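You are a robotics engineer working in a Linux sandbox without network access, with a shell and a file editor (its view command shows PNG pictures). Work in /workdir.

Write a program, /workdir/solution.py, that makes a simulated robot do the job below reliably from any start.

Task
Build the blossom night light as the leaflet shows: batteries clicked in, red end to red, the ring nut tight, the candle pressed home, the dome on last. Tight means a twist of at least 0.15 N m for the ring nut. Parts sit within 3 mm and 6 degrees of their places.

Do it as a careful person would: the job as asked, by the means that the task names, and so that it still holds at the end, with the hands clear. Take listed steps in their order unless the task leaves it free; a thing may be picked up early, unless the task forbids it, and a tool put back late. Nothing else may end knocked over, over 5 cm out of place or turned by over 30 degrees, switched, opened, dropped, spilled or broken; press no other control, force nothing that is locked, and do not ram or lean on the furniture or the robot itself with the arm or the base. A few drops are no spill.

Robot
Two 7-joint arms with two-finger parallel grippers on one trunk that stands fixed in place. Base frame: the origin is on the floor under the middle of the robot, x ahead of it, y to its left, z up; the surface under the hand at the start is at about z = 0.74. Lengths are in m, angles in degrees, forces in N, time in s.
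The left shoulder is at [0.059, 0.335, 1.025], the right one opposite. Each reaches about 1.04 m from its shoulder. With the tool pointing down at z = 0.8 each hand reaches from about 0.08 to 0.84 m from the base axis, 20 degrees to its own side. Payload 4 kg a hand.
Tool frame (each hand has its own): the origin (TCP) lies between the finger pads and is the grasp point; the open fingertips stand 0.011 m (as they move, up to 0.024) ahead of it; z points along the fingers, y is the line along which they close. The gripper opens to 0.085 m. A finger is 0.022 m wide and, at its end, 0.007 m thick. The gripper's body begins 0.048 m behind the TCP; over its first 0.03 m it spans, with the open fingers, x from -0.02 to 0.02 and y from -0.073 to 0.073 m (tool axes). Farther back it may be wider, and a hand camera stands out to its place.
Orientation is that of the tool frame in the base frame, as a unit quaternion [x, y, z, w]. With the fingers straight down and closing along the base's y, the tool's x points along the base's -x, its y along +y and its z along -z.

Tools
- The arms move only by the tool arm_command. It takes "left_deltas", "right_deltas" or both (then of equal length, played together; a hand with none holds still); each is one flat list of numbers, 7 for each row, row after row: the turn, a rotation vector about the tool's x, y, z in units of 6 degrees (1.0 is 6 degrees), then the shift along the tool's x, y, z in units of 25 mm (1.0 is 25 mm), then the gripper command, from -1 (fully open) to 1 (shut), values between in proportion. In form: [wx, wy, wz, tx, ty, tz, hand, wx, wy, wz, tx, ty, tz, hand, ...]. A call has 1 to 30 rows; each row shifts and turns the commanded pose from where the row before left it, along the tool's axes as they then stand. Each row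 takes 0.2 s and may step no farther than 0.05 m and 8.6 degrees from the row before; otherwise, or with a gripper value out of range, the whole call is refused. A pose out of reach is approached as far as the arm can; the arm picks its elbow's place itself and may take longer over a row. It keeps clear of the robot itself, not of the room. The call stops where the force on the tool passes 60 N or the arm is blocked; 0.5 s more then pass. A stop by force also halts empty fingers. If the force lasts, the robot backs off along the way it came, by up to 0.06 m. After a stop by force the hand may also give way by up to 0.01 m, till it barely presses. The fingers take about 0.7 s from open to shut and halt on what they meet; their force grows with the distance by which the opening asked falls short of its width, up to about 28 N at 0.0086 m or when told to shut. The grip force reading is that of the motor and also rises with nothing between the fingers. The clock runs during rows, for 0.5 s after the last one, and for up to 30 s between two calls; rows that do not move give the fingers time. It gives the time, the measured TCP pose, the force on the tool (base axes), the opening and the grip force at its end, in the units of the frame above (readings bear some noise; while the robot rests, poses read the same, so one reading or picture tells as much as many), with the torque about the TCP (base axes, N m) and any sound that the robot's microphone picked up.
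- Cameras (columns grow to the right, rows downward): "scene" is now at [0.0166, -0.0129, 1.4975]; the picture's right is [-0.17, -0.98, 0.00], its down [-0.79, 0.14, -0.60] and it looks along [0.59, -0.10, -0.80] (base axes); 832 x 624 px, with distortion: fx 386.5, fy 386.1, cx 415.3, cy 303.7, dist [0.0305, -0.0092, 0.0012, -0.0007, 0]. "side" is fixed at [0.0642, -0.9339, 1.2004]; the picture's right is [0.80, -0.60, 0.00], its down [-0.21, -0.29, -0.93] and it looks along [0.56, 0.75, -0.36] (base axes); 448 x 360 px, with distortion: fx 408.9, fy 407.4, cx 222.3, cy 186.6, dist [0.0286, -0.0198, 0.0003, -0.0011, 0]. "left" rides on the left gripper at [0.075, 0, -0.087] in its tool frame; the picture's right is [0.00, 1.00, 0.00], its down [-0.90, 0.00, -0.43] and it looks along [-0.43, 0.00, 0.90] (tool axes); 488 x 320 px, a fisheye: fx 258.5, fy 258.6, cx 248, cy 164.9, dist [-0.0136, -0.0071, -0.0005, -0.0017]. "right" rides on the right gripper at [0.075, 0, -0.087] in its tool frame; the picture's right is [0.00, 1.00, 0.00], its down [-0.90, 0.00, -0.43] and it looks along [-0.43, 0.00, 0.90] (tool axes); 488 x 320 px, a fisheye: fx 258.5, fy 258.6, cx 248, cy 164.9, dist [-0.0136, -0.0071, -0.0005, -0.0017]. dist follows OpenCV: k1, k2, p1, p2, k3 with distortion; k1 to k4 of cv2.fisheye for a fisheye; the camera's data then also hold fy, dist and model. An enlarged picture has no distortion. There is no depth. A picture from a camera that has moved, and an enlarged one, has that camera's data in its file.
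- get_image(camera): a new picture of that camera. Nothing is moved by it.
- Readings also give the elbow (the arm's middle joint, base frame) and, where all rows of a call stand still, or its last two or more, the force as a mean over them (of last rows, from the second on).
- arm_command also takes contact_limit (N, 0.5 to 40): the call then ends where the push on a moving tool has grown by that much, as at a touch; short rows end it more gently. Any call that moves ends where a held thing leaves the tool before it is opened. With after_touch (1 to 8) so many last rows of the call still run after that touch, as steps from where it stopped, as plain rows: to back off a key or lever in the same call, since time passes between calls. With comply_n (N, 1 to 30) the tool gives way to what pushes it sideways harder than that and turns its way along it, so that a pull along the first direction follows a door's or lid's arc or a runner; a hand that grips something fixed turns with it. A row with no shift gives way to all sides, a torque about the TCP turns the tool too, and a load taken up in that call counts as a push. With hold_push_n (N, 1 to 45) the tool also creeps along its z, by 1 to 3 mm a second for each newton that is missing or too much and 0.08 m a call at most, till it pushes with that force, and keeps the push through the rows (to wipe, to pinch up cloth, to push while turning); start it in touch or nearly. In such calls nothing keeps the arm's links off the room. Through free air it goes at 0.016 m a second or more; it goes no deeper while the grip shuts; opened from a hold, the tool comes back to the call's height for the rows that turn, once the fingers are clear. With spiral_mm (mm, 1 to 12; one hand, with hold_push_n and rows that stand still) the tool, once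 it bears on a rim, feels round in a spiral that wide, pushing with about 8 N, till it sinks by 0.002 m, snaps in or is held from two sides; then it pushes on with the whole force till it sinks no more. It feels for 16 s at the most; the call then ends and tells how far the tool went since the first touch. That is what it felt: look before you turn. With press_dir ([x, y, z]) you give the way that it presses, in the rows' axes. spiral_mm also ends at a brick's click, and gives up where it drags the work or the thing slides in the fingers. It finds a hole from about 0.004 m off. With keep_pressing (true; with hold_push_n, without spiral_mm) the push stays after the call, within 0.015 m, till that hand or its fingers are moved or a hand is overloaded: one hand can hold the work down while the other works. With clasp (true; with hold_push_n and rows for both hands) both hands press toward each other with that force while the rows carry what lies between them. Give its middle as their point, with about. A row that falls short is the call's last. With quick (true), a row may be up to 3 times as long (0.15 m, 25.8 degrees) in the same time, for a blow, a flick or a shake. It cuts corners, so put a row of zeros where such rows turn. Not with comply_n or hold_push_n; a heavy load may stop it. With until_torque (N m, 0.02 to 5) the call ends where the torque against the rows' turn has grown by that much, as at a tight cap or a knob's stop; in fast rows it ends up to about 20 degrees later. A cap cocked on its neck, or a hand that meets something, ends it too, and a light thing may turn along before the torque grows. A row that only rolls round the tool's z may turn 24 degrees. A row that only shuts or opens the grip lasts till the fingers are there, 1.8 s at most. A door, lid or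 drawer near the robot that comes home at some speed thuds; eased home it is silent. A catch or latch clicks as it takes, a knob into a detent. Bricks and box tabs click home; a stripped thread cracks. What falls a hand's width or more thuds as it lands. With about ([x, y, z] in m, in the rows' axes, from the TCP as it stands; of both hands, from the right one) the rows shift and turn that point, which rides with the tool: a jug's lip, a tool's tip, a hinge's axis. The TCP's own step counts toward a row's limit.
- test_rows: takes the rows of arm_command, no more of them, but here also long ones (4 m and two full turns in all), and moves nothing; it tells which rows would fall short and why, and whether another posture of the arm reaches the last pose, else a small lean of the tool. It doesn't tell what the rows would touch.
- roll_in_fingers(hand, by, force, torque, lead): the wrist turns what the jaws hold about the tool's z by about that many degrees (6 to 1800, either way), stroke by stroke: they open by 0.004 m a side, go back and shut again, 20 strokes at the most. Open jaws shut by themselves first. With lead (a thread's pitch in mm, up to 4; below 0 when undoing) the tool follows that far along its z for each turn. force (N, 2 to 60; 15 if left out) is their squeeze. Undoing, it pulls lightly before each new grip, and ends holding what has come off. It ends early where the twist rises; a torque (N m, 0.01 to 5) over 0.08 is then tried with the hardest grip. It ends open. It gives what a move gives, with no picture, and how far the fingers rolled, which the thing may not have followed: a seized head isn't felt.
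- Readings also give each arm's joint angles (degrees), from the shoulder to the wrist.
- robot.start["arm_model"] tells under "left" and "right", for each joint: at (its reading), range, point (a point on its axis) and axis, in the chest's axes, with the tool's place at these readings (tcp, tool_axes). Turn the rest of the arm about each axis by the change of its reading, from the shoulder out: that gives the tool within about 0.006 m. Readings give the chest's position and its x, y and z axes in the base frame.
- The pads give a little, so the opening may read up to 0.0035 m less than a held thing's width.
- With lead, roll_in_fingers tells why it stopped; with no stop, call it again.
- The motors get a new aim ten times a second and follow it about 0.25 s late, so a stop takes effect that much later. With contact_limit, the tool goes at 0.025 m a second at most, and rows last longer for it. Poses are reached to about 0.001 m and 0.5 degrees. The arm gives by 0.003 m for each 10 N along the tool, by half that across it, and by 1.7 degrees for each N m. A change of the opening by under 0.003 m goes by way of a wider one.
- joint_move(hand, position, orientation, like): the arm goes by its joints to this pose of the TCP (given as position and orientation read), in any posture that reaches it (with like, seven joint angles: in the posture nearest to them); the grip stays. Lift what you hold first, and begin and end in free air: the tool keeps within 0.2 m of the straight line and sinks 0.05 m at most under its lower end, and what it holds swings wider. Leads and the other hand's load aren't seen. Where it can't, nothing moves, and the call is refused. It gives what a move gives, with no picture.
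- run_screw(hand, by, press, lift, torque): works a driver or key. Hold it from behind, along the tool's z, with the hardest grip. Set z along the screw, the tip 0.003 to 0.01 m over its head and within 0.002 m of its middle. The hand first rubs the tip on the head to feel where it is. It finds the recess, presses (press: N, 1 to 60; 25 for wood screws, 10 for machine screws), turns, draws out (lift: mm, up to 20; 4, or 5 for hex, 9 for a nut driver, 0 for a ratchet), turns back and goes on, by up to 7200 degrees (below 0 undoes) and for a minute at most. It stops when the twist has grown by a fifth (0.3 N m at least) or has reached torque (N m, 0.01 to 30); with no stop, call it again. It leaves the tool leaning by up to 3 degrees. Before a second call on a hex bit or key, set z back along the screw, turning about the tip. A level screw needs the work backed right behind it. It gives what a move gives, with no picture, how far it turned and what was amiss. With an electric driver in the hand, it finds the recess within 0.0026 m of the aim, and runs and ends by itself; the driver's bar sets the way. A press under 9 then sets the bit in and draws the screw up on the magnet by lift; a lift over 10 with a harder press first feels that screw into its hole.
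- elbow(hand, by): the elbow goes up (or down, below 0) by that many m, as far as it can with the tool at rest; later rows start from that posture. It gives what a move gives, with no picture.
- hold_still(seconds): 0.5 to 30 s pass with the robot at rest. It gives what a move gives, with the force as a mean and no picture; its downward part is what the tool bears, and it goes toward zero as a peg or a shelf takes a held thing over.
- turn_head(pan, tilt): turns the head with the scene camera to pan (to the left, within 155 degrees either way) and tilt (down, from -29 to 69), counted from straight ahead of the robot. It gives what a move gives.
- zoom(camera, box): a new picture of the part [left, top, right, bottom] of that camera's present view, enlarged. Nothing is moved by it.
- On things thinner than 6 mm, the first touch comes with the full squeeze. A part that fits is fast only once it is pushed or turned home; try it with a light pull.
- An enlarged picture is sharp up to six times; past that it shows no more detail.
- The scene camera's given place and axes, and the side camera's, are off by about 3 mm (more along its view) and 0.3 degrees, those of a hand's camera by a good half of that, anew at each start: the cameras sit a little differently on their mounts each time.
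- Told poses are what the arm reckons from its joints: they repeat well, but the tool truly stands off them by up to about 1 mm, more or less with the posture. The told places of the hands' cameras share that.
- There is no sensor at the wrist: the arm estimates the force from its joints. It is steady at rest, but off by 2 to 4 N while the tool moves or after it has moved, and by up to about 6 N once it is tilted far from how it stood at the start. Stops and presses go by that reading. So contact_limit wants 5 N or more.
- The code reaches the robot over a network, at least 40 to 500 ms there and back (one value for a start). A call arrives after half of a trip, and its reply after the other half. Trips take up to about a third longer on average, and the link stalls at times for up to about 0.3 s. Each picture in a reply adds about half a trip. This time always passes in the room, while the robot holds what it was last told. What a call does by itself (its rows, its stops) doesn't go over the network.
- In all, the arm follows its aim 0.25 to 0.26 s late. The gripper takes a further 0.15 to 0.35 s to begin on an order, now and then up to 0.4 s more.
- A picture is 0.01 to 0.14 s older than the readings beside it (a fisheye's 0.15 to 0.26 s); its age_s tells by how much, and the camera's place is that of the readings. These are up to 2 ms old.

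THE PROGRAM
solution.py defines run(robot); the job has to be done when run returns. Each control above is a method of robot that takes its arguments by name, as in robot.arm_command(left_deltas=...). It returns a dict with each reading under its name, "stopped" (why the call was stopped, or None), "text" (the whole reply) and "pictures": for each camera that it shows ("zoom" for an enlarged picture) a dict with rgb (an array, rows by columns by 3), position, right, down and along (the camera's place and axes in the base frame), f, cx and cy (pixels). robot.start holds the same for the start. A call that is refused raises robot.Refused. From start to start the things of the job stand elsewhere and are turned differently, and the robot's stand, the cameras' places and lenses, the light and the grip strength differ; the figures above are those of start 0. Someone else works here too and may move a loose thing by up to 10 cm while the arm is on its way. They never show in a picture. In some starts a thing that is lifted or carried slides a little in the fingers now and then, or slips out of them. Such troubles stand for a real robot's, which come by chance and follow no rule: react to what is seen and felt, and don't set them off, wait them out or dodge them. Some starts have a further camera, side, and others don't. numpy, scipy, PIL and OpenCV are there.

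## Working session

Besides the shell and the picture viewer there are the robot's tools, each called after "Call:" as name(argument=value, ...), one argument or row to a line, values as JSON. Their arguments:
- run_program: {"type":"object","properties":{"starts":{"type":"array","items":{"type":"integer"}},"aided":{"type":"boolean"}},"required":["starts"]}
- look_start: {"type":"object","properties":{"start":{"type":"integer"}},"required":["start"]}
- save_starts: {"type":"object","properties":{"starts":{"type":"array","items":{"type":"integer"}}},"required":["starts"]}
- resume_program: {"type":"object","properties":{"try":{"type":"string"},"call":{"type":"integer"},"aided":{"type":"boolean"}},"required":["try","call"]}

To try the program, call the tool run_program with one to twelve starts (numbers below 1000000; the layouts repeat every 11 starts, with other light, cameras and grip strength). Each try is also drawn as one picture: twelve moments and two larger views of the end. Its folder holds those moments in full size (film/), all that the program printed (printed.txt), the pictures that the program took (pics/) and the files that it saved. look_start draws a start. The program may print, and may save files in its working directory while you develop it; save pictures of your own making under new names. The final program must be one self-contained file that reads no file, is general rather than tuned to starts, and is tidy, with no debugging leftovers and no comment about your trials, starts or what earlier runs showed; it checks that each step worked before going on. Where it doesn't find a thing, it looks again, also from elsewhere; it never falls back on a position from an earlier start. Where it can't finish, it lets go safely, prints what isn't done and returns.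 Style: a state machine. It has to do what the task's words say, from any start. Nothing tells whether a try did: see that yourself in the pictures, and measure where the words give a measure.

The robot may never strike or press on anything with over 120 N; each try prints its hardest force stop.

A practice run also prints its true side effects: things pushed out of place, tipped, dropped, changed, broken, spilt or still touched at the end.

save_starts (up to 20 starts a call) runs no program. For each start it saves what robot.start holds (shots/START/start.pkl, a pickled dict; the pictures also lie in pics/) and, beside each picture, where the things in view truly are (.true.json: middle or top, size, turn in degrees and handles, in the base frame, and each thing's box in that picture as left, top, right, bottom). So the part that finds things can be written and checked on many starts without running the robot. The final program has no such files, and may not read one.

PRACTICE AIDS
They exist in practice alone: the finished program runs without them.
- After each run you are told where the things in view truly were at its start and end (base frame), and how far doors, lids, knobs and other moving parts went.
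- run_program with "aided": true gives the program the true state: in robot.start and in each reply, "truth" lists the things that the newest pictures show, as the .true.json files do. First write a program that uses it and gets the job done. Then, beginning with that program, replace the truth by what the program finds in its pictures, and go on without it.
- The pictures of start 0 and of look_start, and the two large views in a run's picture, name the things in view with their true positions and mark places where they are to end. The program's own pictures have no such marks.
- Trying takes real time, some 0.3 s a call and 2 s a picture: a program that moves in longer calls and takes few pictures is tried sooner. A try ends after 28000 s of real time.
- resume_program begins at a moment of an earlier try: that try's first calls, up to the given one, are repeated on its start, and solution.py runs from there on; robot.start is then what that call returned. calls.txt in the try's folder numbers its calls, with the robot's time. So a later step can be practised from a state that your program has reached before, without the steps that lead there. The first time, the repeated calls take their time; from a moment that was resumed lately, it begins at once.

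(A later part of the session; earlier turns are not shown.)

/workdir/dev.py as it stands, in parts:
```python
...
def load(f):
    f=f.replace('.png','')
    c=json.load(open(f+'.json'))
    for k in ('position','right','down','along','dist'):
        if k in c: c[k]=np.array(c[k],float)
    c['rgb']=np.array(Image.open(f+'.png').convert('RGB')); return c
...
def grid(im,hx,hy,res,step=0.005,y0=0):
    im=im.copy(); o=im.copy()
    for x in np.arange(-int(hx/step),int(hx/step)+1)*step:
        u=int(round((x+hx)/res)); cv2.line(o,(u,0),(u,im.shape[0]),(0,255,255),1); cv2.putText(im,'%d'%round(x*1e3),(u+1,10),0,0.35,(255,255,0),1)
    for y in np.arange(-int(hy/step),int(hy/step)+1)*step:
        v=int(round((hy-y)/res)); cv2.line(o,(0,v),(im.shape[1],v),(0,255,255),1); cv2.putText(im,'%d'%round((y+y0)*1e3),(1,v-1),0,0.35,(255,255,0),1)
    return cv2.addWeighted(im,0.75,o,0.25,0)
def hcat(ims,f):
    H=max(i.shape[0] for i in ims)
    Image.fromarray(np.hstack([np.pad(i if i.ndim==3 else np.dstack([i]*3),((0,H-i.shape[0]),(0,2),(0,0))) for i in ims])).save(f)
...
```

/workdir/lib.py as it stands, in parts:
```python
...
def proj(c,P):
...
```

```bash
cd /workdir && cat dev.py mont.py && ls runs && ls v | head -50 && cat e6.py
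```

```text
from lib import *
import glob
from PIL import Image
def load(f):
    f=f.replace('.png','')
    c=json.load(open(f+'.json'))
    for k in ('position','right','down','along','dist'):
        if k in c: c[k]=np.array(c[k],float)
    c['rgb']=np.array(Image.open(f+'.png').convert('RGB')); return c
def rect(c,O,ex,ey,hx,hy,res):
    xs=np.arange(-hx,hx,res); ys=np.arange(hy,-hy,-res)
    X,Y=np.meshgrid(xs,ys); P=np.asarray(O,float)+X[...,None]*np.asarray(ex,float)+Y[...,None]*np.asarray(ey,float)
    u=proj(c,P).astype(np.float32)
    return cv2.remap(c['rgb'],u[...,0],u[...,1],cv2.INTER_CUBIC)
def grid(im,hx,hy,res,step=0.005,y0=0):
    im=im.copy(); o=im.copy()
    for x in np.arange(-int(hx/step),int(hx/step)+1)*step:
        u=int(round((x+hx)/res)); cv2.line(o,(u,0),(u,im.shape[0]),(0,255,255),1); cv2.putText(im,'%d'%round(x*1e3),(u+1,10),0,0.35,(255,255,0),1)
    for y in np.arange(-int(hy/step),int(hy/step)+1)*step:
        v=int(round((hy-y)/res)); cv2.line(o,(0,v),(im.shape[1],v),(0,255,255),1); cv2.putText(im,'%d'%round((y+y0)*1e3),(1,v-1),0,0.35,(255,255,0),1)
    return cv2.addWeighted(im,0.75,o,0.25,0)
def hcat(ims,f):
    H=max(i.shape[0] for i in ims)
    Image.fromarray(np.hstack([np.pad(i if i.ndim==3 else np.dstack([i]*3),((0,H-i.shape[0]),(0,2),(0,0))) for i in ims])).save(f)
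def sideview(c,P,hx,hy,res,step=0.005):
    d=np.asarray(P)-c['position']; ex=unit(np.cross(d,UP))
    return grid(rect(c,P,ex,UP,hx,hy,res),hx,hy,res,step,P[2]-0.74)
import sys
from PIL import Image
def mont(files,out,cols,scale=1,crop=None):
    ims=[Image.open(f).convert('RGB') for f in files]
    if crop: ims=[i.crop(crop) for i in ims]
    ims=[i.resize((int(i.width*scale),int(i.height*scale)),Image.LANCZOS) for i in ims]
    w=max(i.width for i in ims);h=max(i.height for i in ims)
    rows=(len(ims)+cols-1)//cols
    M=Image.new('RGB',(w*cols,h*rows))
    for k,i in enumerate(ims): M.paste(i,(w*(k%cols),h*(k//cols)))
    M.save(out)
if __name__=='__main__':
    mont(sys.argv[4:],sys.argv[1],int(sys.argv[2]),float(sys.argv[3]))
002_start7
003_start7
004_start7
005_start2
006_start2
007_start2
008_start2
009_start2
010_start0
010_start1
010_start10
010_start2
010_start3
010_start4
010_start5
010_start6
010_start7
010_start8
010_start9
011_start2
012_start2
013_start2
a.png
b.png
def run(robot):
    b=Bot(robot);L,R=b.L,b.R
    R.g=1
    b.pic('scene'); T0=b.truth
    b.pic('right'); t=b.T('lamp base'); B=A(*t['centre'][:2],0)
    def T(n,near=None): b.truth=T0; return b.T(n,near)
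    def rep(tag):
        T={t['name']:t for t in b.r.get('truth',[])}; R.info(tag+' tool %.1f nut %s %s base %s'%(yawof(R.R),T['ring nut']['yaw'],T['ring nut']['centre'][2],T['lamp base']['yaw']))
    def roll(d,n=None,**kw):
        n=n or int(np.ceil(abs(d)/22)); b.r=robot.arm_command(right_deltas=[0,0,d/n/6,0,0,0,R.g]*n,**kw); R.sync()
    def getbase():
        b.pic('right'); t=b.T('deck'); print(short(t)); return A(*t['centre'][:2],0),t['yaw']
    roll(110); rep('free')
    roll(0,n=5,hold_push_n=20); rep('push')
    roll(130,n=22,hold_push_n=20,until_torque=0.3); rep('tight')
    for k in range(6):
        roll(5,n=2); rep('step')
    R.grip(0.047); R.sync(); R.by([0,0,0.07]); R.sync(); roll(-150); B,by=getbase()
    t=T('electric candle'); c=A(*t['centre']); R.g=1-2*0.045/0.085
    travel(R,[c[0],c[1],0.87],-90); R.move([c[0],c[1],0.814],step=0.015); R.grip(0); R.info('candle')
    R.by([0,0,0.03],step=0.01); R.info('lifted'); b.zoom('side',R.p-A(0,0,0.035),0.05)
    travel(R,[B[0],B[1],0.88],-90)
    R.move([B[0],B[1],0.845],step=0.004,contact_limit=6); R.info('touch')
    R.still(2,hold_push_n=15,spiral_mm=3); R.info('spiral'); b.pic('right'); print(short(b.T('electric candle')))
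    R.sync(); R.by([0,0,0.004],n=3); R.info('pull'); R.by([0,0,-0.004],n=2)
    R.grip(0.04); R.by([0,0,0.07]); B,by=getbase(); print(short(b.T('electric candle')))
    for name,near,dyaw,ang,rad,h,off in (('leaf pick',[0.421,-0.1],18,-90,0.054,0.03,0),('leaf pick',[0.718,-0.047],100,180,0.054,0.03,0.002),('blossom pick',[0.326,-0.117],-120,-135,0.0505,0.045,0.0)):
        t=T(name,near); c=A(*t['centre']); R.g=1-2*0.055/0.085
        travel(R,[c[0],c[1],0.83],t['yaw']+dyaw,z=0.95); R.move([c[0],c[1],0.74+h+0.0235],step=0.01); R.grip(0); R.info(name)
        R.by([0,0,0.02]); b.pic('right'); print(short(b.T(name,c)))
        H=B+hd(by+ang)*rad+A(off,0,0.78+h+0.0235)
        travel(R,H+A(0,0,0.006),by+ang+180,z=0.97); R.info('above'); b.zoom('right',R.p-A(0,0,0.04),0.04); print(H,short(b.T(name,H)))
        R.move(H-A(0,0,0.012),step=0.002,contact_limit=5); R.info('touch')
        R.still(2,hold_push_n=10,spiral_mm=3); R.info('spiral'); b.zoom('side',R.p-A(0,0,0.035),0.05); print(short(b.T(name,H)))
        R.sync(); R.by([0,0,0.004],n=3); R.info('pull'); R.by([0,0,-0.004],n=2)
        R.grip(R.op+0.006); R.by([0,0,0.08]); B,by=getbase(); print(short(b.T(name,H)))
    t=T('dome'); c=A(*t['centre']); R.g=1-2*0.05/0.085; yaw=-10; Rt=down(yaw,15)
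    G=A(c[0],c[1],0.886)-Rt[:,2]*0.012
    travel(R,G+A(0,0,0.04),yaw,z=0.97,Rt=Rt); R.move(G,step=0.01); R.grip(0); R.info('dome')
    R.by([0,0,0.15]); R.info('lifted'); D=B-A(c[0],c[1],0); R.by(D,step=0.025); b.zoom('side',B+A(0,0,0.9),0.15); print(short(b.T('dome')))
    R.by([0,0,-0.10],step=0.015); R.by([0,0,-0.03],step=0.004,contact_limit=5); R.info('down'); R.grip(0.05); R.by([0,0,0.05]); b.zoom('side',B+A(0,0,0.82),0.12); print(short(b.T('dome')))
```

View /workdir/start0/pics/000_scene.png

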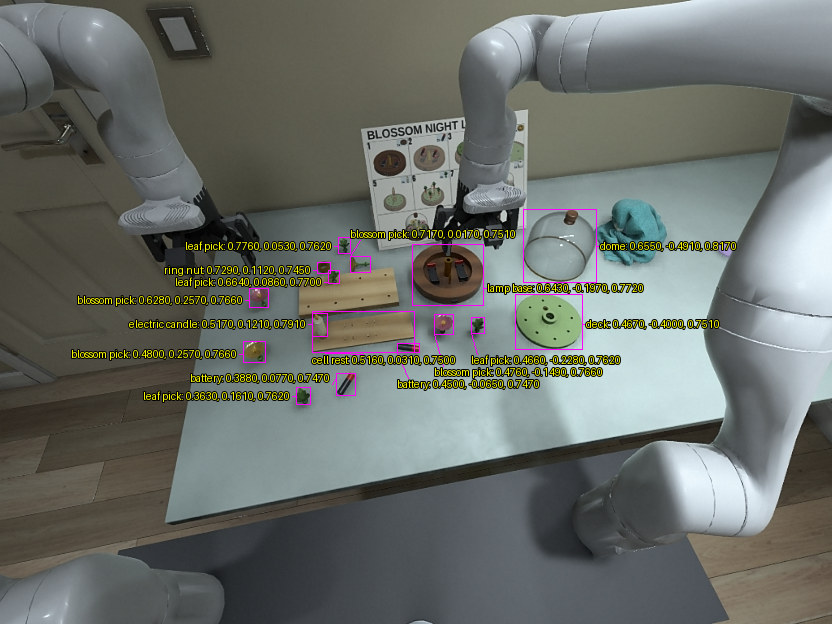

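```bash
cd /workdir && ls shots/0 shots/0/pics runs/010_start0 runs/010_start0/pics && python3 -c "
import json
t=json.load(open('shots/0/pics/000_scene.true.json'))
for x in (t if isinstance(t,list) else t['things']): print(x)
"; cat e4.py | head -40; python3 -c "
import pickle
s=pickle.load(open('shots/0/start.pkl','rb'))
print(s.keys()); print(s['arm_model'])"
```

```text
runs/010_start0:
calls.txt
film
film.png
pics
printed.txt
solution.py
truth.json

runs/010_start0/pics:
000_left.json
000_left.png
000_right.json
000_right.png
000_scene.json
000_scene.png
000_side.json
000_side.png
004_scene.json
004_scene.png
005_zoom.json
005_zoom.png
006_zoom.json
006_zoom.png
007_zoom.json
007_zoom.png
008_zoom.json
008_zoom.png
009_zoom.json
009_zoom.png
010_zoom.json
010_zoom.png
011_zoom.json
011_zoom.png

shots/0:
pics
start.pkl

shots/0/pics:
000_left.json
000_left.png
000_left.true.json
000_right.json
000_right.png
000_right.true.json
000_scene.json
000_scene.png
000_scene.true.json
000_side.json
000_side.png
000_side.true.json
{'name': 'lamp base', 'centre': [0.643, -0.197, 0.772], 'size': [0.18, 0.18, 0.064], 'yaw': -91.0, 'tilt': 0, 'foot_top_z': [0.74, 0.804], 'box': [412, 244, 483, 305]}
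{'name': 'deck', 'centre': [0.467, -0.4, 0.751], 'size': [0.15, 0.15, 0.022], 'yaw': 83.0, 'tilt': 0, 'foot_top_z': [0.74, 0.762], 'box': [515, 294, 582, 349]}
{'name': 'leaf pick', 'centre': [0.363, 0.161, 0.762], 'size': [0.03, 0.029, 0.044], 'yaw': -103.0, 'tilt': 0, 'foot_top_z': [0.74, 0.784], 'box': [296, 387, 310, 404]}
{'name': 'blossom pick', 'centre': [0.628, 0.257, 0.766], 'size': [0.041, 0.039, 0.051], 'yaw': 108.0, 'tilt': 0, 'foot_top_z': [0.74, 0.791], 'box': [249, 288, 268, 307]}
{'name': 'leaf pick', 'centre': [0.776, 0.053, 0.762], 'size': [0.03, 0.029, 0.044], 'yaw': -121.0, 'tilt': 0, 'foot_top_z': [0.74, 0.784], 'box': [338, 237, 350, 253]}
{'name': 'blossom pick', 'centre': [0.717, 0.017, 0.751], 'size': [0.041, 0.039, 0.051], 'yaw': -122.0, 'tilt': 70, 'foot_top_z': [0.718, 0.784], 'box': [350, 256, 370, 272]}
{'name': 'leaf pick', 'centre': [0.466, -0.228, 0.762], 'size': [0.03, 0.029, 0.044], 'yaw': 78.0, 'tilt': 0, 'foot_top_z': [0.74, 0.784], 'box': [471, 317, 484, 333]}
{'name': 'blossom pick', 'centre': [0.476, -0.149, 0.766], 'size': [0.041, 0.039, 0.051], 'yaw': -148.0, 'tilt': 0, 'foot_top_z': [0.74, 0.791], 'box': [434, 314, 453, 334]}
{'name': 'leaf pick', 'centre': [0.664, 0.086, 0.77], 'size': [0.03, 0.029, 0.044], 'yaw': -91.0, 'tilt': 0, 'foot_top_z': [0.748, 0.792], 'box': [328, 270, 339, 283]}
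{'name': 'blossom pick', 'centre': [0.48, 0.257, 0.766], 'size': [0.041, 0.039, 0.051], 'yaw': 114.0, 'tilt': 0, 'foot_top_z': [0.74, 0.791], 'box': [243, 341, 265, 362]}
{'name': 'dome', 'centre': [0.655, -0.491, 0.817], 'size': [0.16, 0.16, 0.155], 'yaw': -95.0, 'tilt': 0, 'foot_top_z': [0.74, 0.895], 'box': [523, 209, 596, 282]}
{'name': 'battery', 'centre': [0.45, -0.065, 0.747], 'size': [0.014, 0.05, 0.014], 'yaw': -19.0, 'tilt': 119, 'foot_top_z': [0.738, 0.757], 'box': [397, 343, 419, 352]}
{'name': 'battery', 'centre': [0.388, 0.077, 0.747], 'size': [0.014, 0.05, 0.014], 'yaw': -126.0, 'tilt': 0, 'foot_top_z': [0.74, 0.754], 'box': [336, 373, 355, 395]}
{'name': 'ring nut', 'centre': [0.729, 0.112, 0.745], 'size': [0.032, 0.032, 0.011], 'yaw': 120.0, 'tilt': 0, 'foot_top_z': [0.74, 0.751], 'box': [317, 262, 330, 273]}
{'name': 'electric candle', 'centre': [0.517, 0.121, 0.791], 'size': [0.021, 0.021, 0.084], 'yaw': 89.0, 'tilt': 0, 'foot_top_z': [0.748, 0.833], 'box': [312, 313, 327, 336]}
{'name': 'cell rest', 'centre': [0.516, 0.031, 0.75], 'size': [0.23, 0.075, 0.02], 'yaw': -91.0, 'tilt': 0, 'foot_top_z': [0.74, 0.76], 'box': [312, 311, 414, 352]}
def run(robot):
    b=Bot(robot);L,R=b.L,b.R
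    def rows(a,p,n):
        return [float(v) for v in [0,0,0]+list(a.R.T@(np.array(p)-a.p)/n/0.025)+[-1]]*n
    b.r=robot.arm_command(left_deltas=rows(L,[0.3,0.55,1.05],10),right_deltas=rows(R,[0.3,-0.6,1.05],10))
    b.r=robot.turn_head(pan=-5,tilt=53)
    b.pic('scene'); T=b.truth
    for x in (0.42,0.76):
        for y in (0.28,-0.06,-0.4):
            b.zoom('scene',[x,y,0.76],0.2)
    b.zoom('scene',[0.87,b.T('lamp base')['centre'][1] if b.T('lamp base') else -0.12,0.82],0.14)
    json.dump(T,open('truth.json','w'))
dict_keys(['stopped', 'text', 'time', 'left_position', 'left_orientation', 'left_ft_force', 'left_torque', 'left_opening', 'left_grip_force', 'left_joint angles', 'left_elbow', 'right_position', 'right_orientation', 'right_ft_force', 'right_torque', 'right_opening', 'right_grip_force', 'right_joint angles', 'right_elbow', 'chest position', 'chest axes', 'head pan, tilt', 'pictures', 'arm_model'])
{'left': {'at': [-9.77, 22.74, -33.2, 84.72, 12.59, 76.24, 155.6], 'range': [[-175.0, 175.0], [-126.0, 126.0], [-175.0, 175.0], [2.0, 145.0], [-175.0, 175.0], [-117.0, 117.0], [-175.0, 175.0]], 'point': [[0.06, 0.33, -0.1284], [0.0591, 0.3353, 0.0], [0.1382, 0.3554, 0.194], [0.216, 0.3634, 0.3894], [0.3982, 0.274, 0.3413], [0.4919, 0.2314, 0.3162], [0.4919, 0.2312, 0.1487]], 'axis': [[0.0, 0.0, -1.0], [-0.1698, 0.9855, 0.0], [0.381, 0.0656, 0.9223], [0.3557, 0.9103, -0.2117], [0.8849, -0.4009, -0.2372], [0.4127, 0.9109, 0.0001], [0.0006, -0.0002, -1.0]], 'slides': [False, False, False, False, False, False, False], 'tcp': [0.492, 0.2312, 0.0067], 'tool_axes': [[-1.0, -0.0005, -0.0006], [-0.0005, 1.0, -0.0002], [0.0006, -0.0002, -1.0]]}, 'right': {'at': [-14.24, 32.34, -49.89, 85.67, 25.22, 73.82, 141.62], 'range': [[-175.0, 175.0], [-126.0, 126.0], [-175.0, 175.0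], [2.0, 145.0], [-175.0, 175.0], [-117.0, 117.0], [-175.0, 175.0]], 'point': [[0.06, -0.33, -0.1284], [0.0587, -0.3352, 0.0], [0.1662, -0.3691, 0.1777], [0.2723, -0.3918, 0.3581], [0.4263, -0.2626, 0.3024], [0.5059, -0.1994, 0.2727], [0.5056, -0.1994, 0.1053]], 'axis': [[0.0, 0.0, 1.0], [0.246, 0.9693, 0.0], [-0.5186, 0.1316, -0.8449], [-0.4678, 0.7834, 0.4092], [-0.7529, -0.5957, 0.2798], [-0.6205, 0.7842, 0.0001], [0.0011, 0.0007, 1.0]], 'slides': [False, False, False, False, False, False, False], 'tcp': [0.5055, -0.1995, -0.0368], 'tool_axes': [[-1.0, 0.0005, 0.0011], [0.0005, 1.0, -0.0007], [-0.0011, -0.0007, -1.0]]}}
```

```bash
cd /workdir && cat > lay.py <<'E'
import json,glob
import numpy as np
def layout(n):
    T={}
    for f in glob.glob(f'shots/{n}/pics/*.true.json')+glob.glob(f'shots/{n+11}/pics/*.true.json'):
        t=json.load(open(f)); t=t if isinstance(t,list) else t['things']
        for x in t: T[(x['name'],tuple(x['centre']))]=x
    for f in glob.glob(f'runs/010_start{n}/truth.json'):
        for x in json.load(open(f)): T[(x['name'],tuple(x['centre']))]=x
    return sorted(T.values(),key=lambda x:x['name'])
if __name__=='__main__':
    for n in range(11):
        print(n,' | '.join('%s %.3f %.3f %.3f y%d%s'%(x['name'].replace(' pick','').replace('electric ','').replace('lamp ','')[:6],*x['centre'],x['yaw'],' t%d'%x['tilt'] if x['tilt'] else '') for x in layout(n)))
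E
python3 lay.py; ls runs/010_start1/pics runs/010_start6/pics
```

```text
0 batter 0.450 -0.065 0.747 y-19 t119 | batter 0.388 0.077 0.747 y-126 | blosso 0.628 0.257 0.766 y108 | blosso 0.717 0.017 0.751 y-122 t70 | blosso 0.476 -0.149 0.766 y-148 | blosso 0.480 0.257 0.766 y114 | cell r 0.516 0.031 0.750 y-91 | deck 0.467 -0.400 0.751 y83 | dome 0.655 -0.491 0.817 y-95 | candle 0.517 0.121 0.791 y89 | base 0.643 -0.197 0.772 y-91 | leaf 0.363 0.161 0.762 y-103 | leaf 0.776 0.053 0.762 y-121 | leaf 0.466 -0.228 0.762 y78 | leaf 0.664 0.086 0.770 y-91 | ring n 0.729 0.112 0.745 y120
1 batter 0.406 0.070 0.747 y-144 | batter 0.379 0.283 0.747 y-5 | blosso 0.616 0.100 0.774 y43 | blosso 0.438 0.367 0.766 y118 | blosso 0.827 0.226 0.766 y166 | blosso 0.627 0.400 0.766 y102 | cell r 0.515 0.195 0.750 y-90 | deck 0.470 -0.293 0.751 y163 | dome 0.694 -0.363 0.817 y-84 | candle 0.515 0.285 0.791 y90 | base 0.582 -0.044 0.772 y-88 | leaf 0.773 0.285 0.762 y170 | leaf 0.719 0.045 0.762 y-7 | leaf 0.723 -0.133 0.762 y28 | leaf 0.684 0.227 0.770 y-90 | leaf 0.723 -0.134 0.762 y28 | night  0.870 -0.050 0.873 y-90 | ring n 0.515 0.173 0.751 y-29
2 batter 0.420 0.111 0.747 y-24 t126 | batter 0.425 -0.213 0.747 y38 | blosso 0.597 0.237 0.766 y-19 | blosso 0.473 0.249 0.766 y-137 | blosso 0.326 -0.117 0.766 y74 | blosso 0.564 0.039 0.753 y-167 t63 | blosso 0.597 0.236 0.766 y-19 | cell r 0.515 0.045 0.750 y-90 | deck 0.540 -0.413 0.751 y-85 | dome 0.720 -0.508 0.817 y-80 | dome 0.719 -0.509 0.817 y-80 | candle 0.515 0.135 0.791 y90 | base 0.575 -0.200 0.772 y-90 | leaf 0.814 0.156 0.762 y165 | leaf 0.718 -0.047 0.762 y-176 | leaf 0.421 -0.100 0.762 y155 | leaf 0.736 0.241 0.762 y-8 | leaf 0.814 0.155 0.762 y165 | leaf 0.736 0.240 0.762 y-8 | ring n 0.406 0.065 0.745 y-174
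3 batter 0.783 -0.006 0.747 y-163 | batter 0.626 0.242 0.747 y3 | batter 0.783 -0.005 0.747 y-163 | batter 0.625 0.243 0.747 y3 | blosso 0.677 0.215 0.766 y166 | blosso 0.403 0.128 0.766 y-173 | blosso 0.717 -0.345 0.766 y-33 | blosso 0.436 -0.215 0.766 y-79 | blosso 0.403 0.129 0.766 y-173 | blosso 0.717 -0.344 0.766 y-33 | blosso 0.437 -0.215 0.766 y-79 | cell r 0.565 0.045 0.750 y-90 | deck 0.524 -0.431 0.751 y63 | dome 0.745 -0.475 0.817 y-90 | candle 0.565 0.135 0.791 y90 | base 0.644 -0.202 0.772 y-86 | base 0.644 -0.201 0.772 y-86 | leaf 0.748 0.240 0.762 y59 | leaf 0.830 0.059 0.762 y-18 | leaf 0.496 -0.142 0.762 y-4 | leaf 0.424 -0.101 0.762 y97 | leaf 0.830 0.060 0.762 y-18 | leaf 0.424 -0.100 0.762 y97 | ring n 0.559 0.207 0.745 y-130
4 batter 0.409 0.026 0.747 y15 | batter 0.847 0.043 0.747 y108 | blosso 0.755 0.121 0.766 y43 | blosso 0.595 0.229 0.766 y-61 | blosso 0.719 -0.157 0.766 y-148 | blosso 0.416 0.169 0.766 y49 | cell r 0.533 0.051 0.750 y-92 | deck 0.449 -0.403 0.751 y-171 | dome 0.682 -0.453 0.817 y-98 | candle 0.536 0.141 0.791 y88 | base 0.575 -0.200 0.772 y-90 | leaf 0.779 0.203 0.762 y18 | leaf 0.616 0.013 0.770 y-90 | leaf 0.437 -0.126 0.762 y162 | leaf 0.702 -0.258 0.762 y81 | ring n 0.375 -0.183 0.745 y156
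5 batter 0.842 0.296 0.747 y-56 | batter 0.414 0.262 0.747 y-40 | blosso 0.554 0.335 0.766 y5 | blosso 0.783 0.219 0.766 y90 | blosso 0.727 -0.119 0.766 y-126 | blosso 0.639 0.268 0.751 y79 t70 | cell r 0.515 0.145 0.750 y-90 | deck 0.472 -0.342 0.751 y54 | dome 0.693 -0.410 0.817 y-97 | candle 0.515 0.235 0.791 y90 | base 0.582 -0.102 0.772 y-90 | leaf 0.734 0.159 0.762 y48 | leaf 0.416 0.073 0.762 y28 | leaf 0.737 0.008 0.762 y94 | leaf 0.365 0.337 0.762 y-16 | ring n 0.423 0.185 0.745 y-161
6 batter 0.540 0.037 0.753 y64 | batter 0.584 0.327 0.747 y105 | blosso 0.767 0.294 0.766 y146 | blosso 0.751 -0.018 0.766 y-31 | blosso 0.843 0.170 0.766 y39 | blosso 0.423 0.117 0.766 y147 | cell r 0.559 0.136 0.750 y-90 | deck 0.537 -0.389 0.751 y-72 | dome 0.737 -0.364 0.817 y-87 | candle 0.559 0.226 0.791 y90 | base 0.617 -0.096 0.772 y-91 | leaf 0.638 0.211 0.762 y-135 | leaf 0.481 -0.057 0.762 y13 | leaf 0.777 0.163 0.762 y-85 | leaf 0.695 -0.231 0.762 y-49 | ring n 0.475 0.297 0.745 y153
7 batter 0.852 0.066 0.747 y-22 | batter 0.794 0.085 0.747 y-153 | blosso 0.716 -0.055 0.766 y-57 | blosso 0.727 -0.212 0.766 y-127 | blosso 0.421 0.017 0.766 y-142 | blosso 0.678 0.194 0.766 y118 | cell r 0.515 0.045 0.750 y-90 | deck 0.487 -0.429 0.751 y4 | dome 0.693 -0.513 0.817 y-89 | candle 0.515 0.135 0.791 y90 | base 0.576 -0.187 0.772 y-93 | leaf 0.502 0.204 0.762 y139 | leaf 0.596 0.261 0.762 y29 | leaf 0.732 -0.346 0.762 y82 | leaf 0.337 0.148 0.762 y-162 | ring n 0.403 -0.293 0.745 y-176
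8 batter 0.476 0.299 0.747 y130 | batter 0.489 0.086 0.747 y-50 t61 | blosso 0.753 0.244 0.766 y-20 | blosso 0.761 -0.037 0.766 y28 | blosso 0.665 0.051 0.774 y-87 | blosso 0.424 0.191 0.766 y-105 t1 | cell r 0.566 0.131 0.750 y-91 | deck 0.507 -0.336 0.751 y-159 | dome 0.736 -0.376 0.817 y-90 | candle 0.567 0.221 0.791 y89 | base 0.625 -0.100 0.772 y-90 | leaf 0.664 0.359 0.762 y38 | leaf 0.451 -0.093 0.762 y19 | leaf 0.716 -0.230 0.762 y-89 | leaf 0.559 0.322 0.762 y-58 | ring n 0.816 0.171 0.745 y171
9 batter 0.578 0.090 0.753 y-163 | batter 0.607 0.252 0.747 y-116 | blosso 0.923 0.203 0.766 y140 | blosso 0.594 0.331 0.766 y103 | blosso 0.440 0.087 0.766 y96 | blosso 0.461 -0.062 0.766 y-83 | cell r 0.575 0.094 0.750 y-96 | deck 0.450 -0.207 0.751 y81 | dome 0.650 -0.461 0.817 y0 | candle 0.584 0.184 0.791 y84 | base 0.695 -0.136 0.772 y-3 | leaf 0.828 0.128 0.762 y-76 | leaf 0.693 0.289 0.762 y-115 | leaf 0.433 0.192 0.762 y150 | leaf 0.785 0.192 0.762 y116 | ring n 0.556 -0.079 0.745 y-162
10 batter 0.764 0.331 0.747 y136 | batter 0.883 0.236 0.747 y35 | blosso 0.522 0.298 0.766 y83 | blosso 0.731 -0.070 0.766 y11 | blosso 0.603 -0.266 0.766 y86 | blosso 0.607 0.154 0.774 y-91 | cell r 0.515 0.145 0.750 y-90 | deck 0.451 -0.379 0.751 y154 | dome 0.766 -0.413 0.817 y-93 | candle 0.515 0.235 0.791 y90 | base 0.593 -0.131 0.772 y-88 | leaf 0.668 0.331 0.762 y-4 | leaf 0.713 0.261 0.749 y118 t74 | leaf 0.668 -0.289 0.762 y67 | leaf 0.426 0.225 0.762 y-155 | ring n 0.395 0.087 0.745 y-66
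runs/010_start1/pics:
000_left.json
000_left.png
000_right.json
000_right.png
000_scene.json
000_scene.png
000_side.json
000_side.png

runs/010_start6/pics:
000_left.json
000_left.png
000_right.json
000_right.png
000_scene.json
000_scene.png
000_side.json
000_side.png
```

```bash
cd /workdir && cat > mos.py <<'E'
from dev import *
import sys
def mosaic(cams,res=0.001,z=0.74,x=(0.25,1.15),y=(-0.7,0.55)):
    X,Y=np.meshgrid(np.arange(x[1],x[0],-res),np.arange(y[1],y[0],-res),indexing='ij')
    P=np.dstack([X,Y,np.full_like(X,z)]); out=np.zeros(X.shape+(3,),np.uint8)
    for c in cams:
        u=proj(c,P).astype(np.float32); H,W=c['rgb'].shape[:2]
        ok=(u[...,0]>1)&(u[...,0]<W-2)&(u[...,1]>1)&(u[...,1]<H-2)
        out[ok]=cv2.remap(c['rgb'],u[...,0],u[...,1],cv2.INTER_LINEAR)[ok]
    return out
if __name__=='__main__':
    for n in (0,2,3,4,5,7,8,9,10):
        fs=sorted(glob.glob(f'runs/010_start{n}/pics/*.png'))[4:11]
        Image.fromarray(mosaic([load(f) for f in fs])).save(f'v/m{n}.png')
E
python3 mos.py; python3 mont.py v/a.png 3 0.5 v/m{0,2,3,4,5,7,8,9,10}.png
```

```text
(no output)
```

View /workdir/v/a.png

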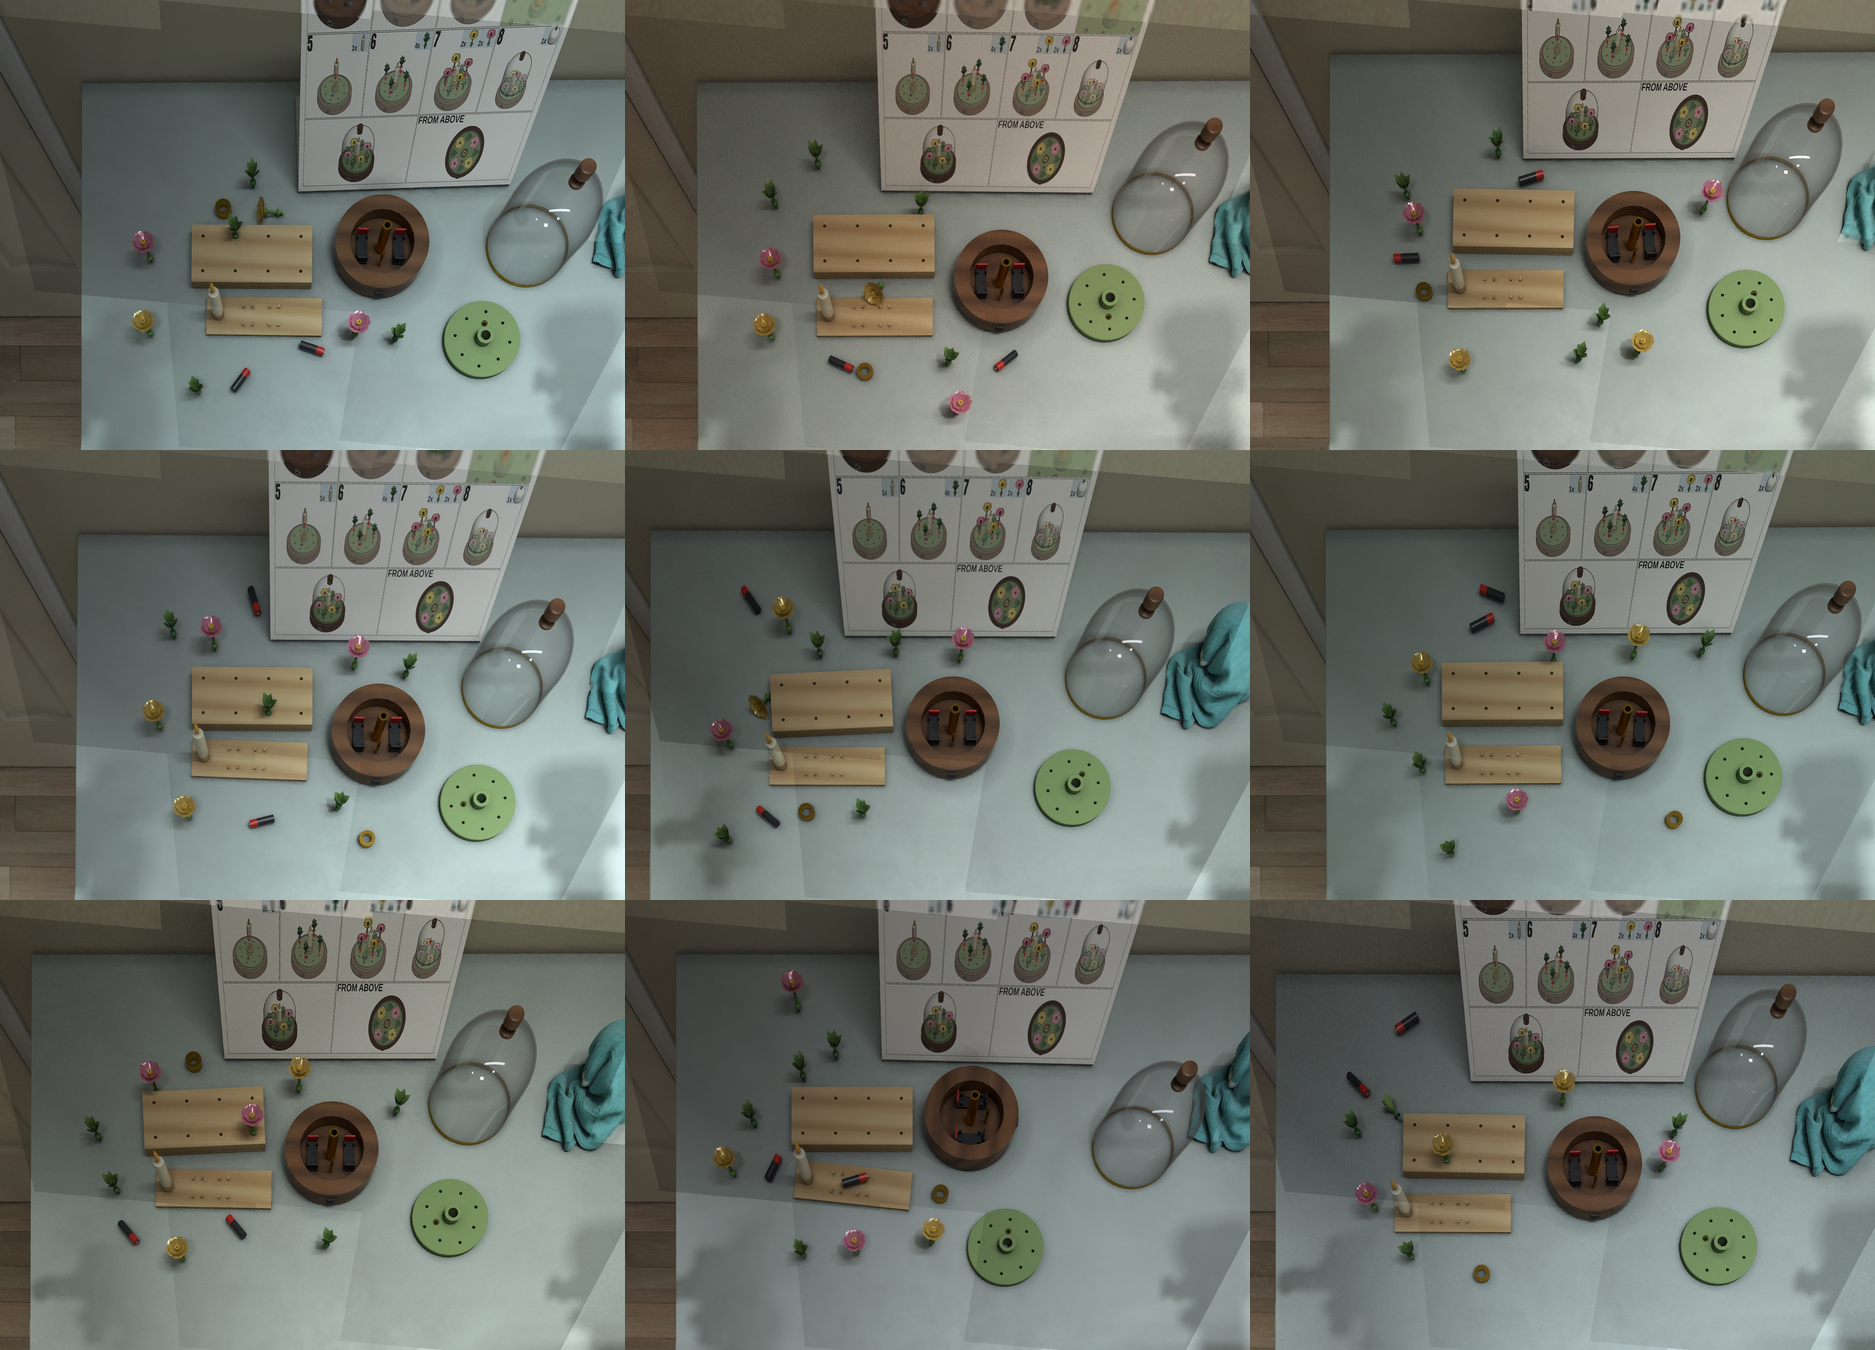

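```bash
cd /workdir && cat e3.py | head -40; python3 - <<'E'
from dev import *
from mos import mosaic
for n in (0,2,9):
    fs=sorted(glob.glob(f'runs/010_start{n}/pics/*.png'))[4:12]
    for f in fs:
        c=load(f)
        out=[]
        for P in ([0.58,0.12-0.0,0.74],[0.33,0.0,0.74],[0.6,0.38,0.74],[0.6,-0.33,0.74],[0.9,0.3,0.74]):
            u=proj(c,P).astype(int); H,W=c['rgb'].shape[:2]
            if 5<u[0]<W-5 and 5<u[1]<H-5:
                m=c['rgb'][u[1]-4:u[1]+5,u[0]-4:u[0]+5].reshape(-1,3); out.append('%s sd%.1f'%(m.mean(0).round(),m.std(0).mean()))
            else: out.append('-')
        print(n,f[-12:],c['rgb'].mean((0,1)).round(),out[1:])
ims=[]
for n,P in((7,(0.6,0.045,0.758)),(3,(0.65,0.045,0.758))):
    fs=sorted(glob.glob(f'runs/010_start{n}/pics/*.png'))[4:11]
    m=mosaic([load(f) for f in fs],res=0.0004,z=P[2],x=(P[0]-.15,P[0]+.15),y=(P[1]-.15,P[1]+.15))
    ims.append(grid(m,.15,.15,.0004,0.02))
hcat(ims,'v/a.png')
E
```

```text
def run(robot):
    b=Bot(robot);L,R=b.L,b.R
    L.move([0.35,0.5,1.05]); R.move([0.35,-0.55,1.05]); b.pic('scene'); T0=b.truth
    def T(n,near=None): b.truth=T0; return b.T(n,near)
    def test(a,name,near,tips,dyaw,pitch=0):
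        t=T(name,near); c=A(*t['centre']); yaw=t['yaw']+dyaw
        for h in tips:
            a.g=1-2*0.06/0.085
            Rt=down(yaw)
            if a.p[2]>0.85: travel(a,[c[0],c[1],0.83],yaw)
            a.move([c[0],c[1],0.74+h+0.024],Rt,step=0.01); a.info('at %s %s'%(name,h))
            a.grip(0); a.info('  grasp'); a.by([0,0,0.01]); b.zoom(a.h,a.p-A(0,0,0.025),0.035); print('  ',short(b.T(name,c)))
            a.by([0,0,-0.0098],step=0.003); a.grip(0.06); a.by([0,0,0.04]); b.zoom(a.h,c,0.035); t=b.T(name,c); print('  ',short(t)); c=A(*t['centre'])
            if t['tilt']>10: break
        a.by([0,0,0.1])
    test(R,'leaf pick',[0.421,-0.1],[0.036,0.028,0.018,0.007],0)
    test(R,'blossom pick',[0.326,-0.117],[0.042,0.034,0.022],0)
0 04_scene.png [108. 113. 107.] ['[155. 174. 174.] sd1.6', '[100. 111. 108.] sd12.4', '[168. 189. 188.] sd6.5', '[87. 96. 94.] sd1.2']
0 005_zoom.png [105. 111. 105.] ['-', '[103. 116. 115.] sd0.8', '-', '-']
0 006_zoom.png [134. 145. 139.] ['[142. 159. 159.] sd0.9', '-', '[156. 175. 175.] sd2.3', '-']
0 007_zoom.png [141. 160. 155.] ['-', '-', '[143. 161. 161.] sd1.8', '-']
0 008_zoom.png [77. 80. 74.] ['-', '[86. 97. 96.] sd0.8', '-', '[72. 80. 78.] sd0.8']
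0 009_zoom.png [97. 99. 90.] ['-', '-', '-', '-']
0 010_zoom.png [115. 122. 118.] ['-', '-', '[144. 162. 161.] sd1.7', '-']
0 011_zoom.png [111. 114. 108.] ['-', '-', '-', '-']
2 04_scene.png [111. 105.  92.] ['[162. 165. 155.] sd2.9', '[112. 112. 103.] sd2.7', '[177. 181. 170.] sd5.1', '[93. 94. 85.] sd2.4']
2 005_zoom.png [114. 109.  96.] ['-', '[110. 111. 103.] sd2.3', '-', '-']
2 006_zoom.png [141. 136. 122.] ['[151. 154. 144.] sd2.6', '-', '[169. 173. 162.] sd2.5', '-']
2 007_zoom.png [152. 155. 143.] ['-', '-', '[159. 164. 153.] sd2.7', '-']
2 008_zoom.png [87. 81. 69.] ['-', '[97. 98. 90.] sd2.1', '-', '[81. 82. 74.] sd2.9']
2 009_zoom.png [111. 102.  87.] ['-', '-', '-', '-']
2 010_zoom.png [125. 122. 109.] ['-', '-', '[160. 163. 153.] sd2.4', '-']
2 011_zoom.png [127. 118. 105.] ['-', '-', '-', '-']
9 04_scene.png [99. 99. 93.] ['[149. 161. 160.] sd1.4', '[ 97. 104. 101.] sd3.2', '[159. 172. 171.] sd1.7', '[82. 87. 84.] sd1.1']
9 005_zoom.png [107. 110. 105.] ['-', '[ 96. 103. 100.] sd1.8', '-', '-']
9 006_zoom.png [121. 127. 120.] ['[135. 145. 145.] sd1.0', '-', '[143. 154. 153.] sd1.0', '-']
9 007_zoom.png [129. 140. 137.] ['-', '-', '[130. 141. 140.] sd0.9', '-']
9 008_zoom.png [73. 72. 64.] ['-', '[78. 83. 81.] sd1.3', '-', '[67. 71. 69.] sd0.8']
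9 009_zoom.png [92. 90. 81.] ['-', '-', '-', '-']
9 010_zoom.png [103. 108. 105.] ['-', '-', '[130. 141. 140.] sd1.0', '-']
9 011_zoom.png [97. 96. 90.] ['-', '-', '-', '-']
```

View /workdir/v/a.png

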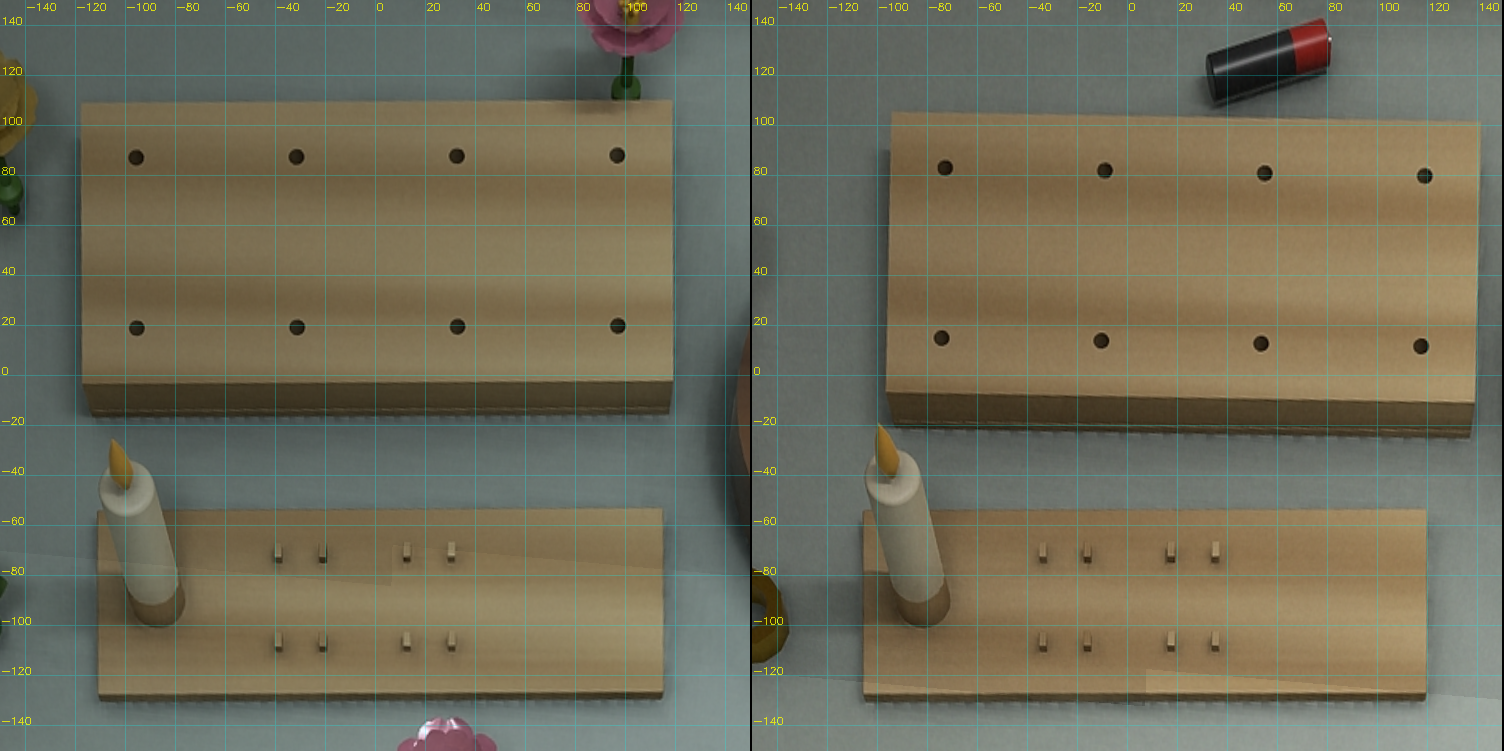

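```bash
cd /workdir && ls runs/004_start7/pics/*.png | wc -l; python3 mont.py v/a.png 8 0.48 $(ls runs/004_start7/pics/*zoom.png | head -24) $(ls runs/007_start2/pics/*zoom.png | tail -4) $(ls runs/013_start2/pics/*zoom.png | tail -12 | head -0)
```

```text
18
```

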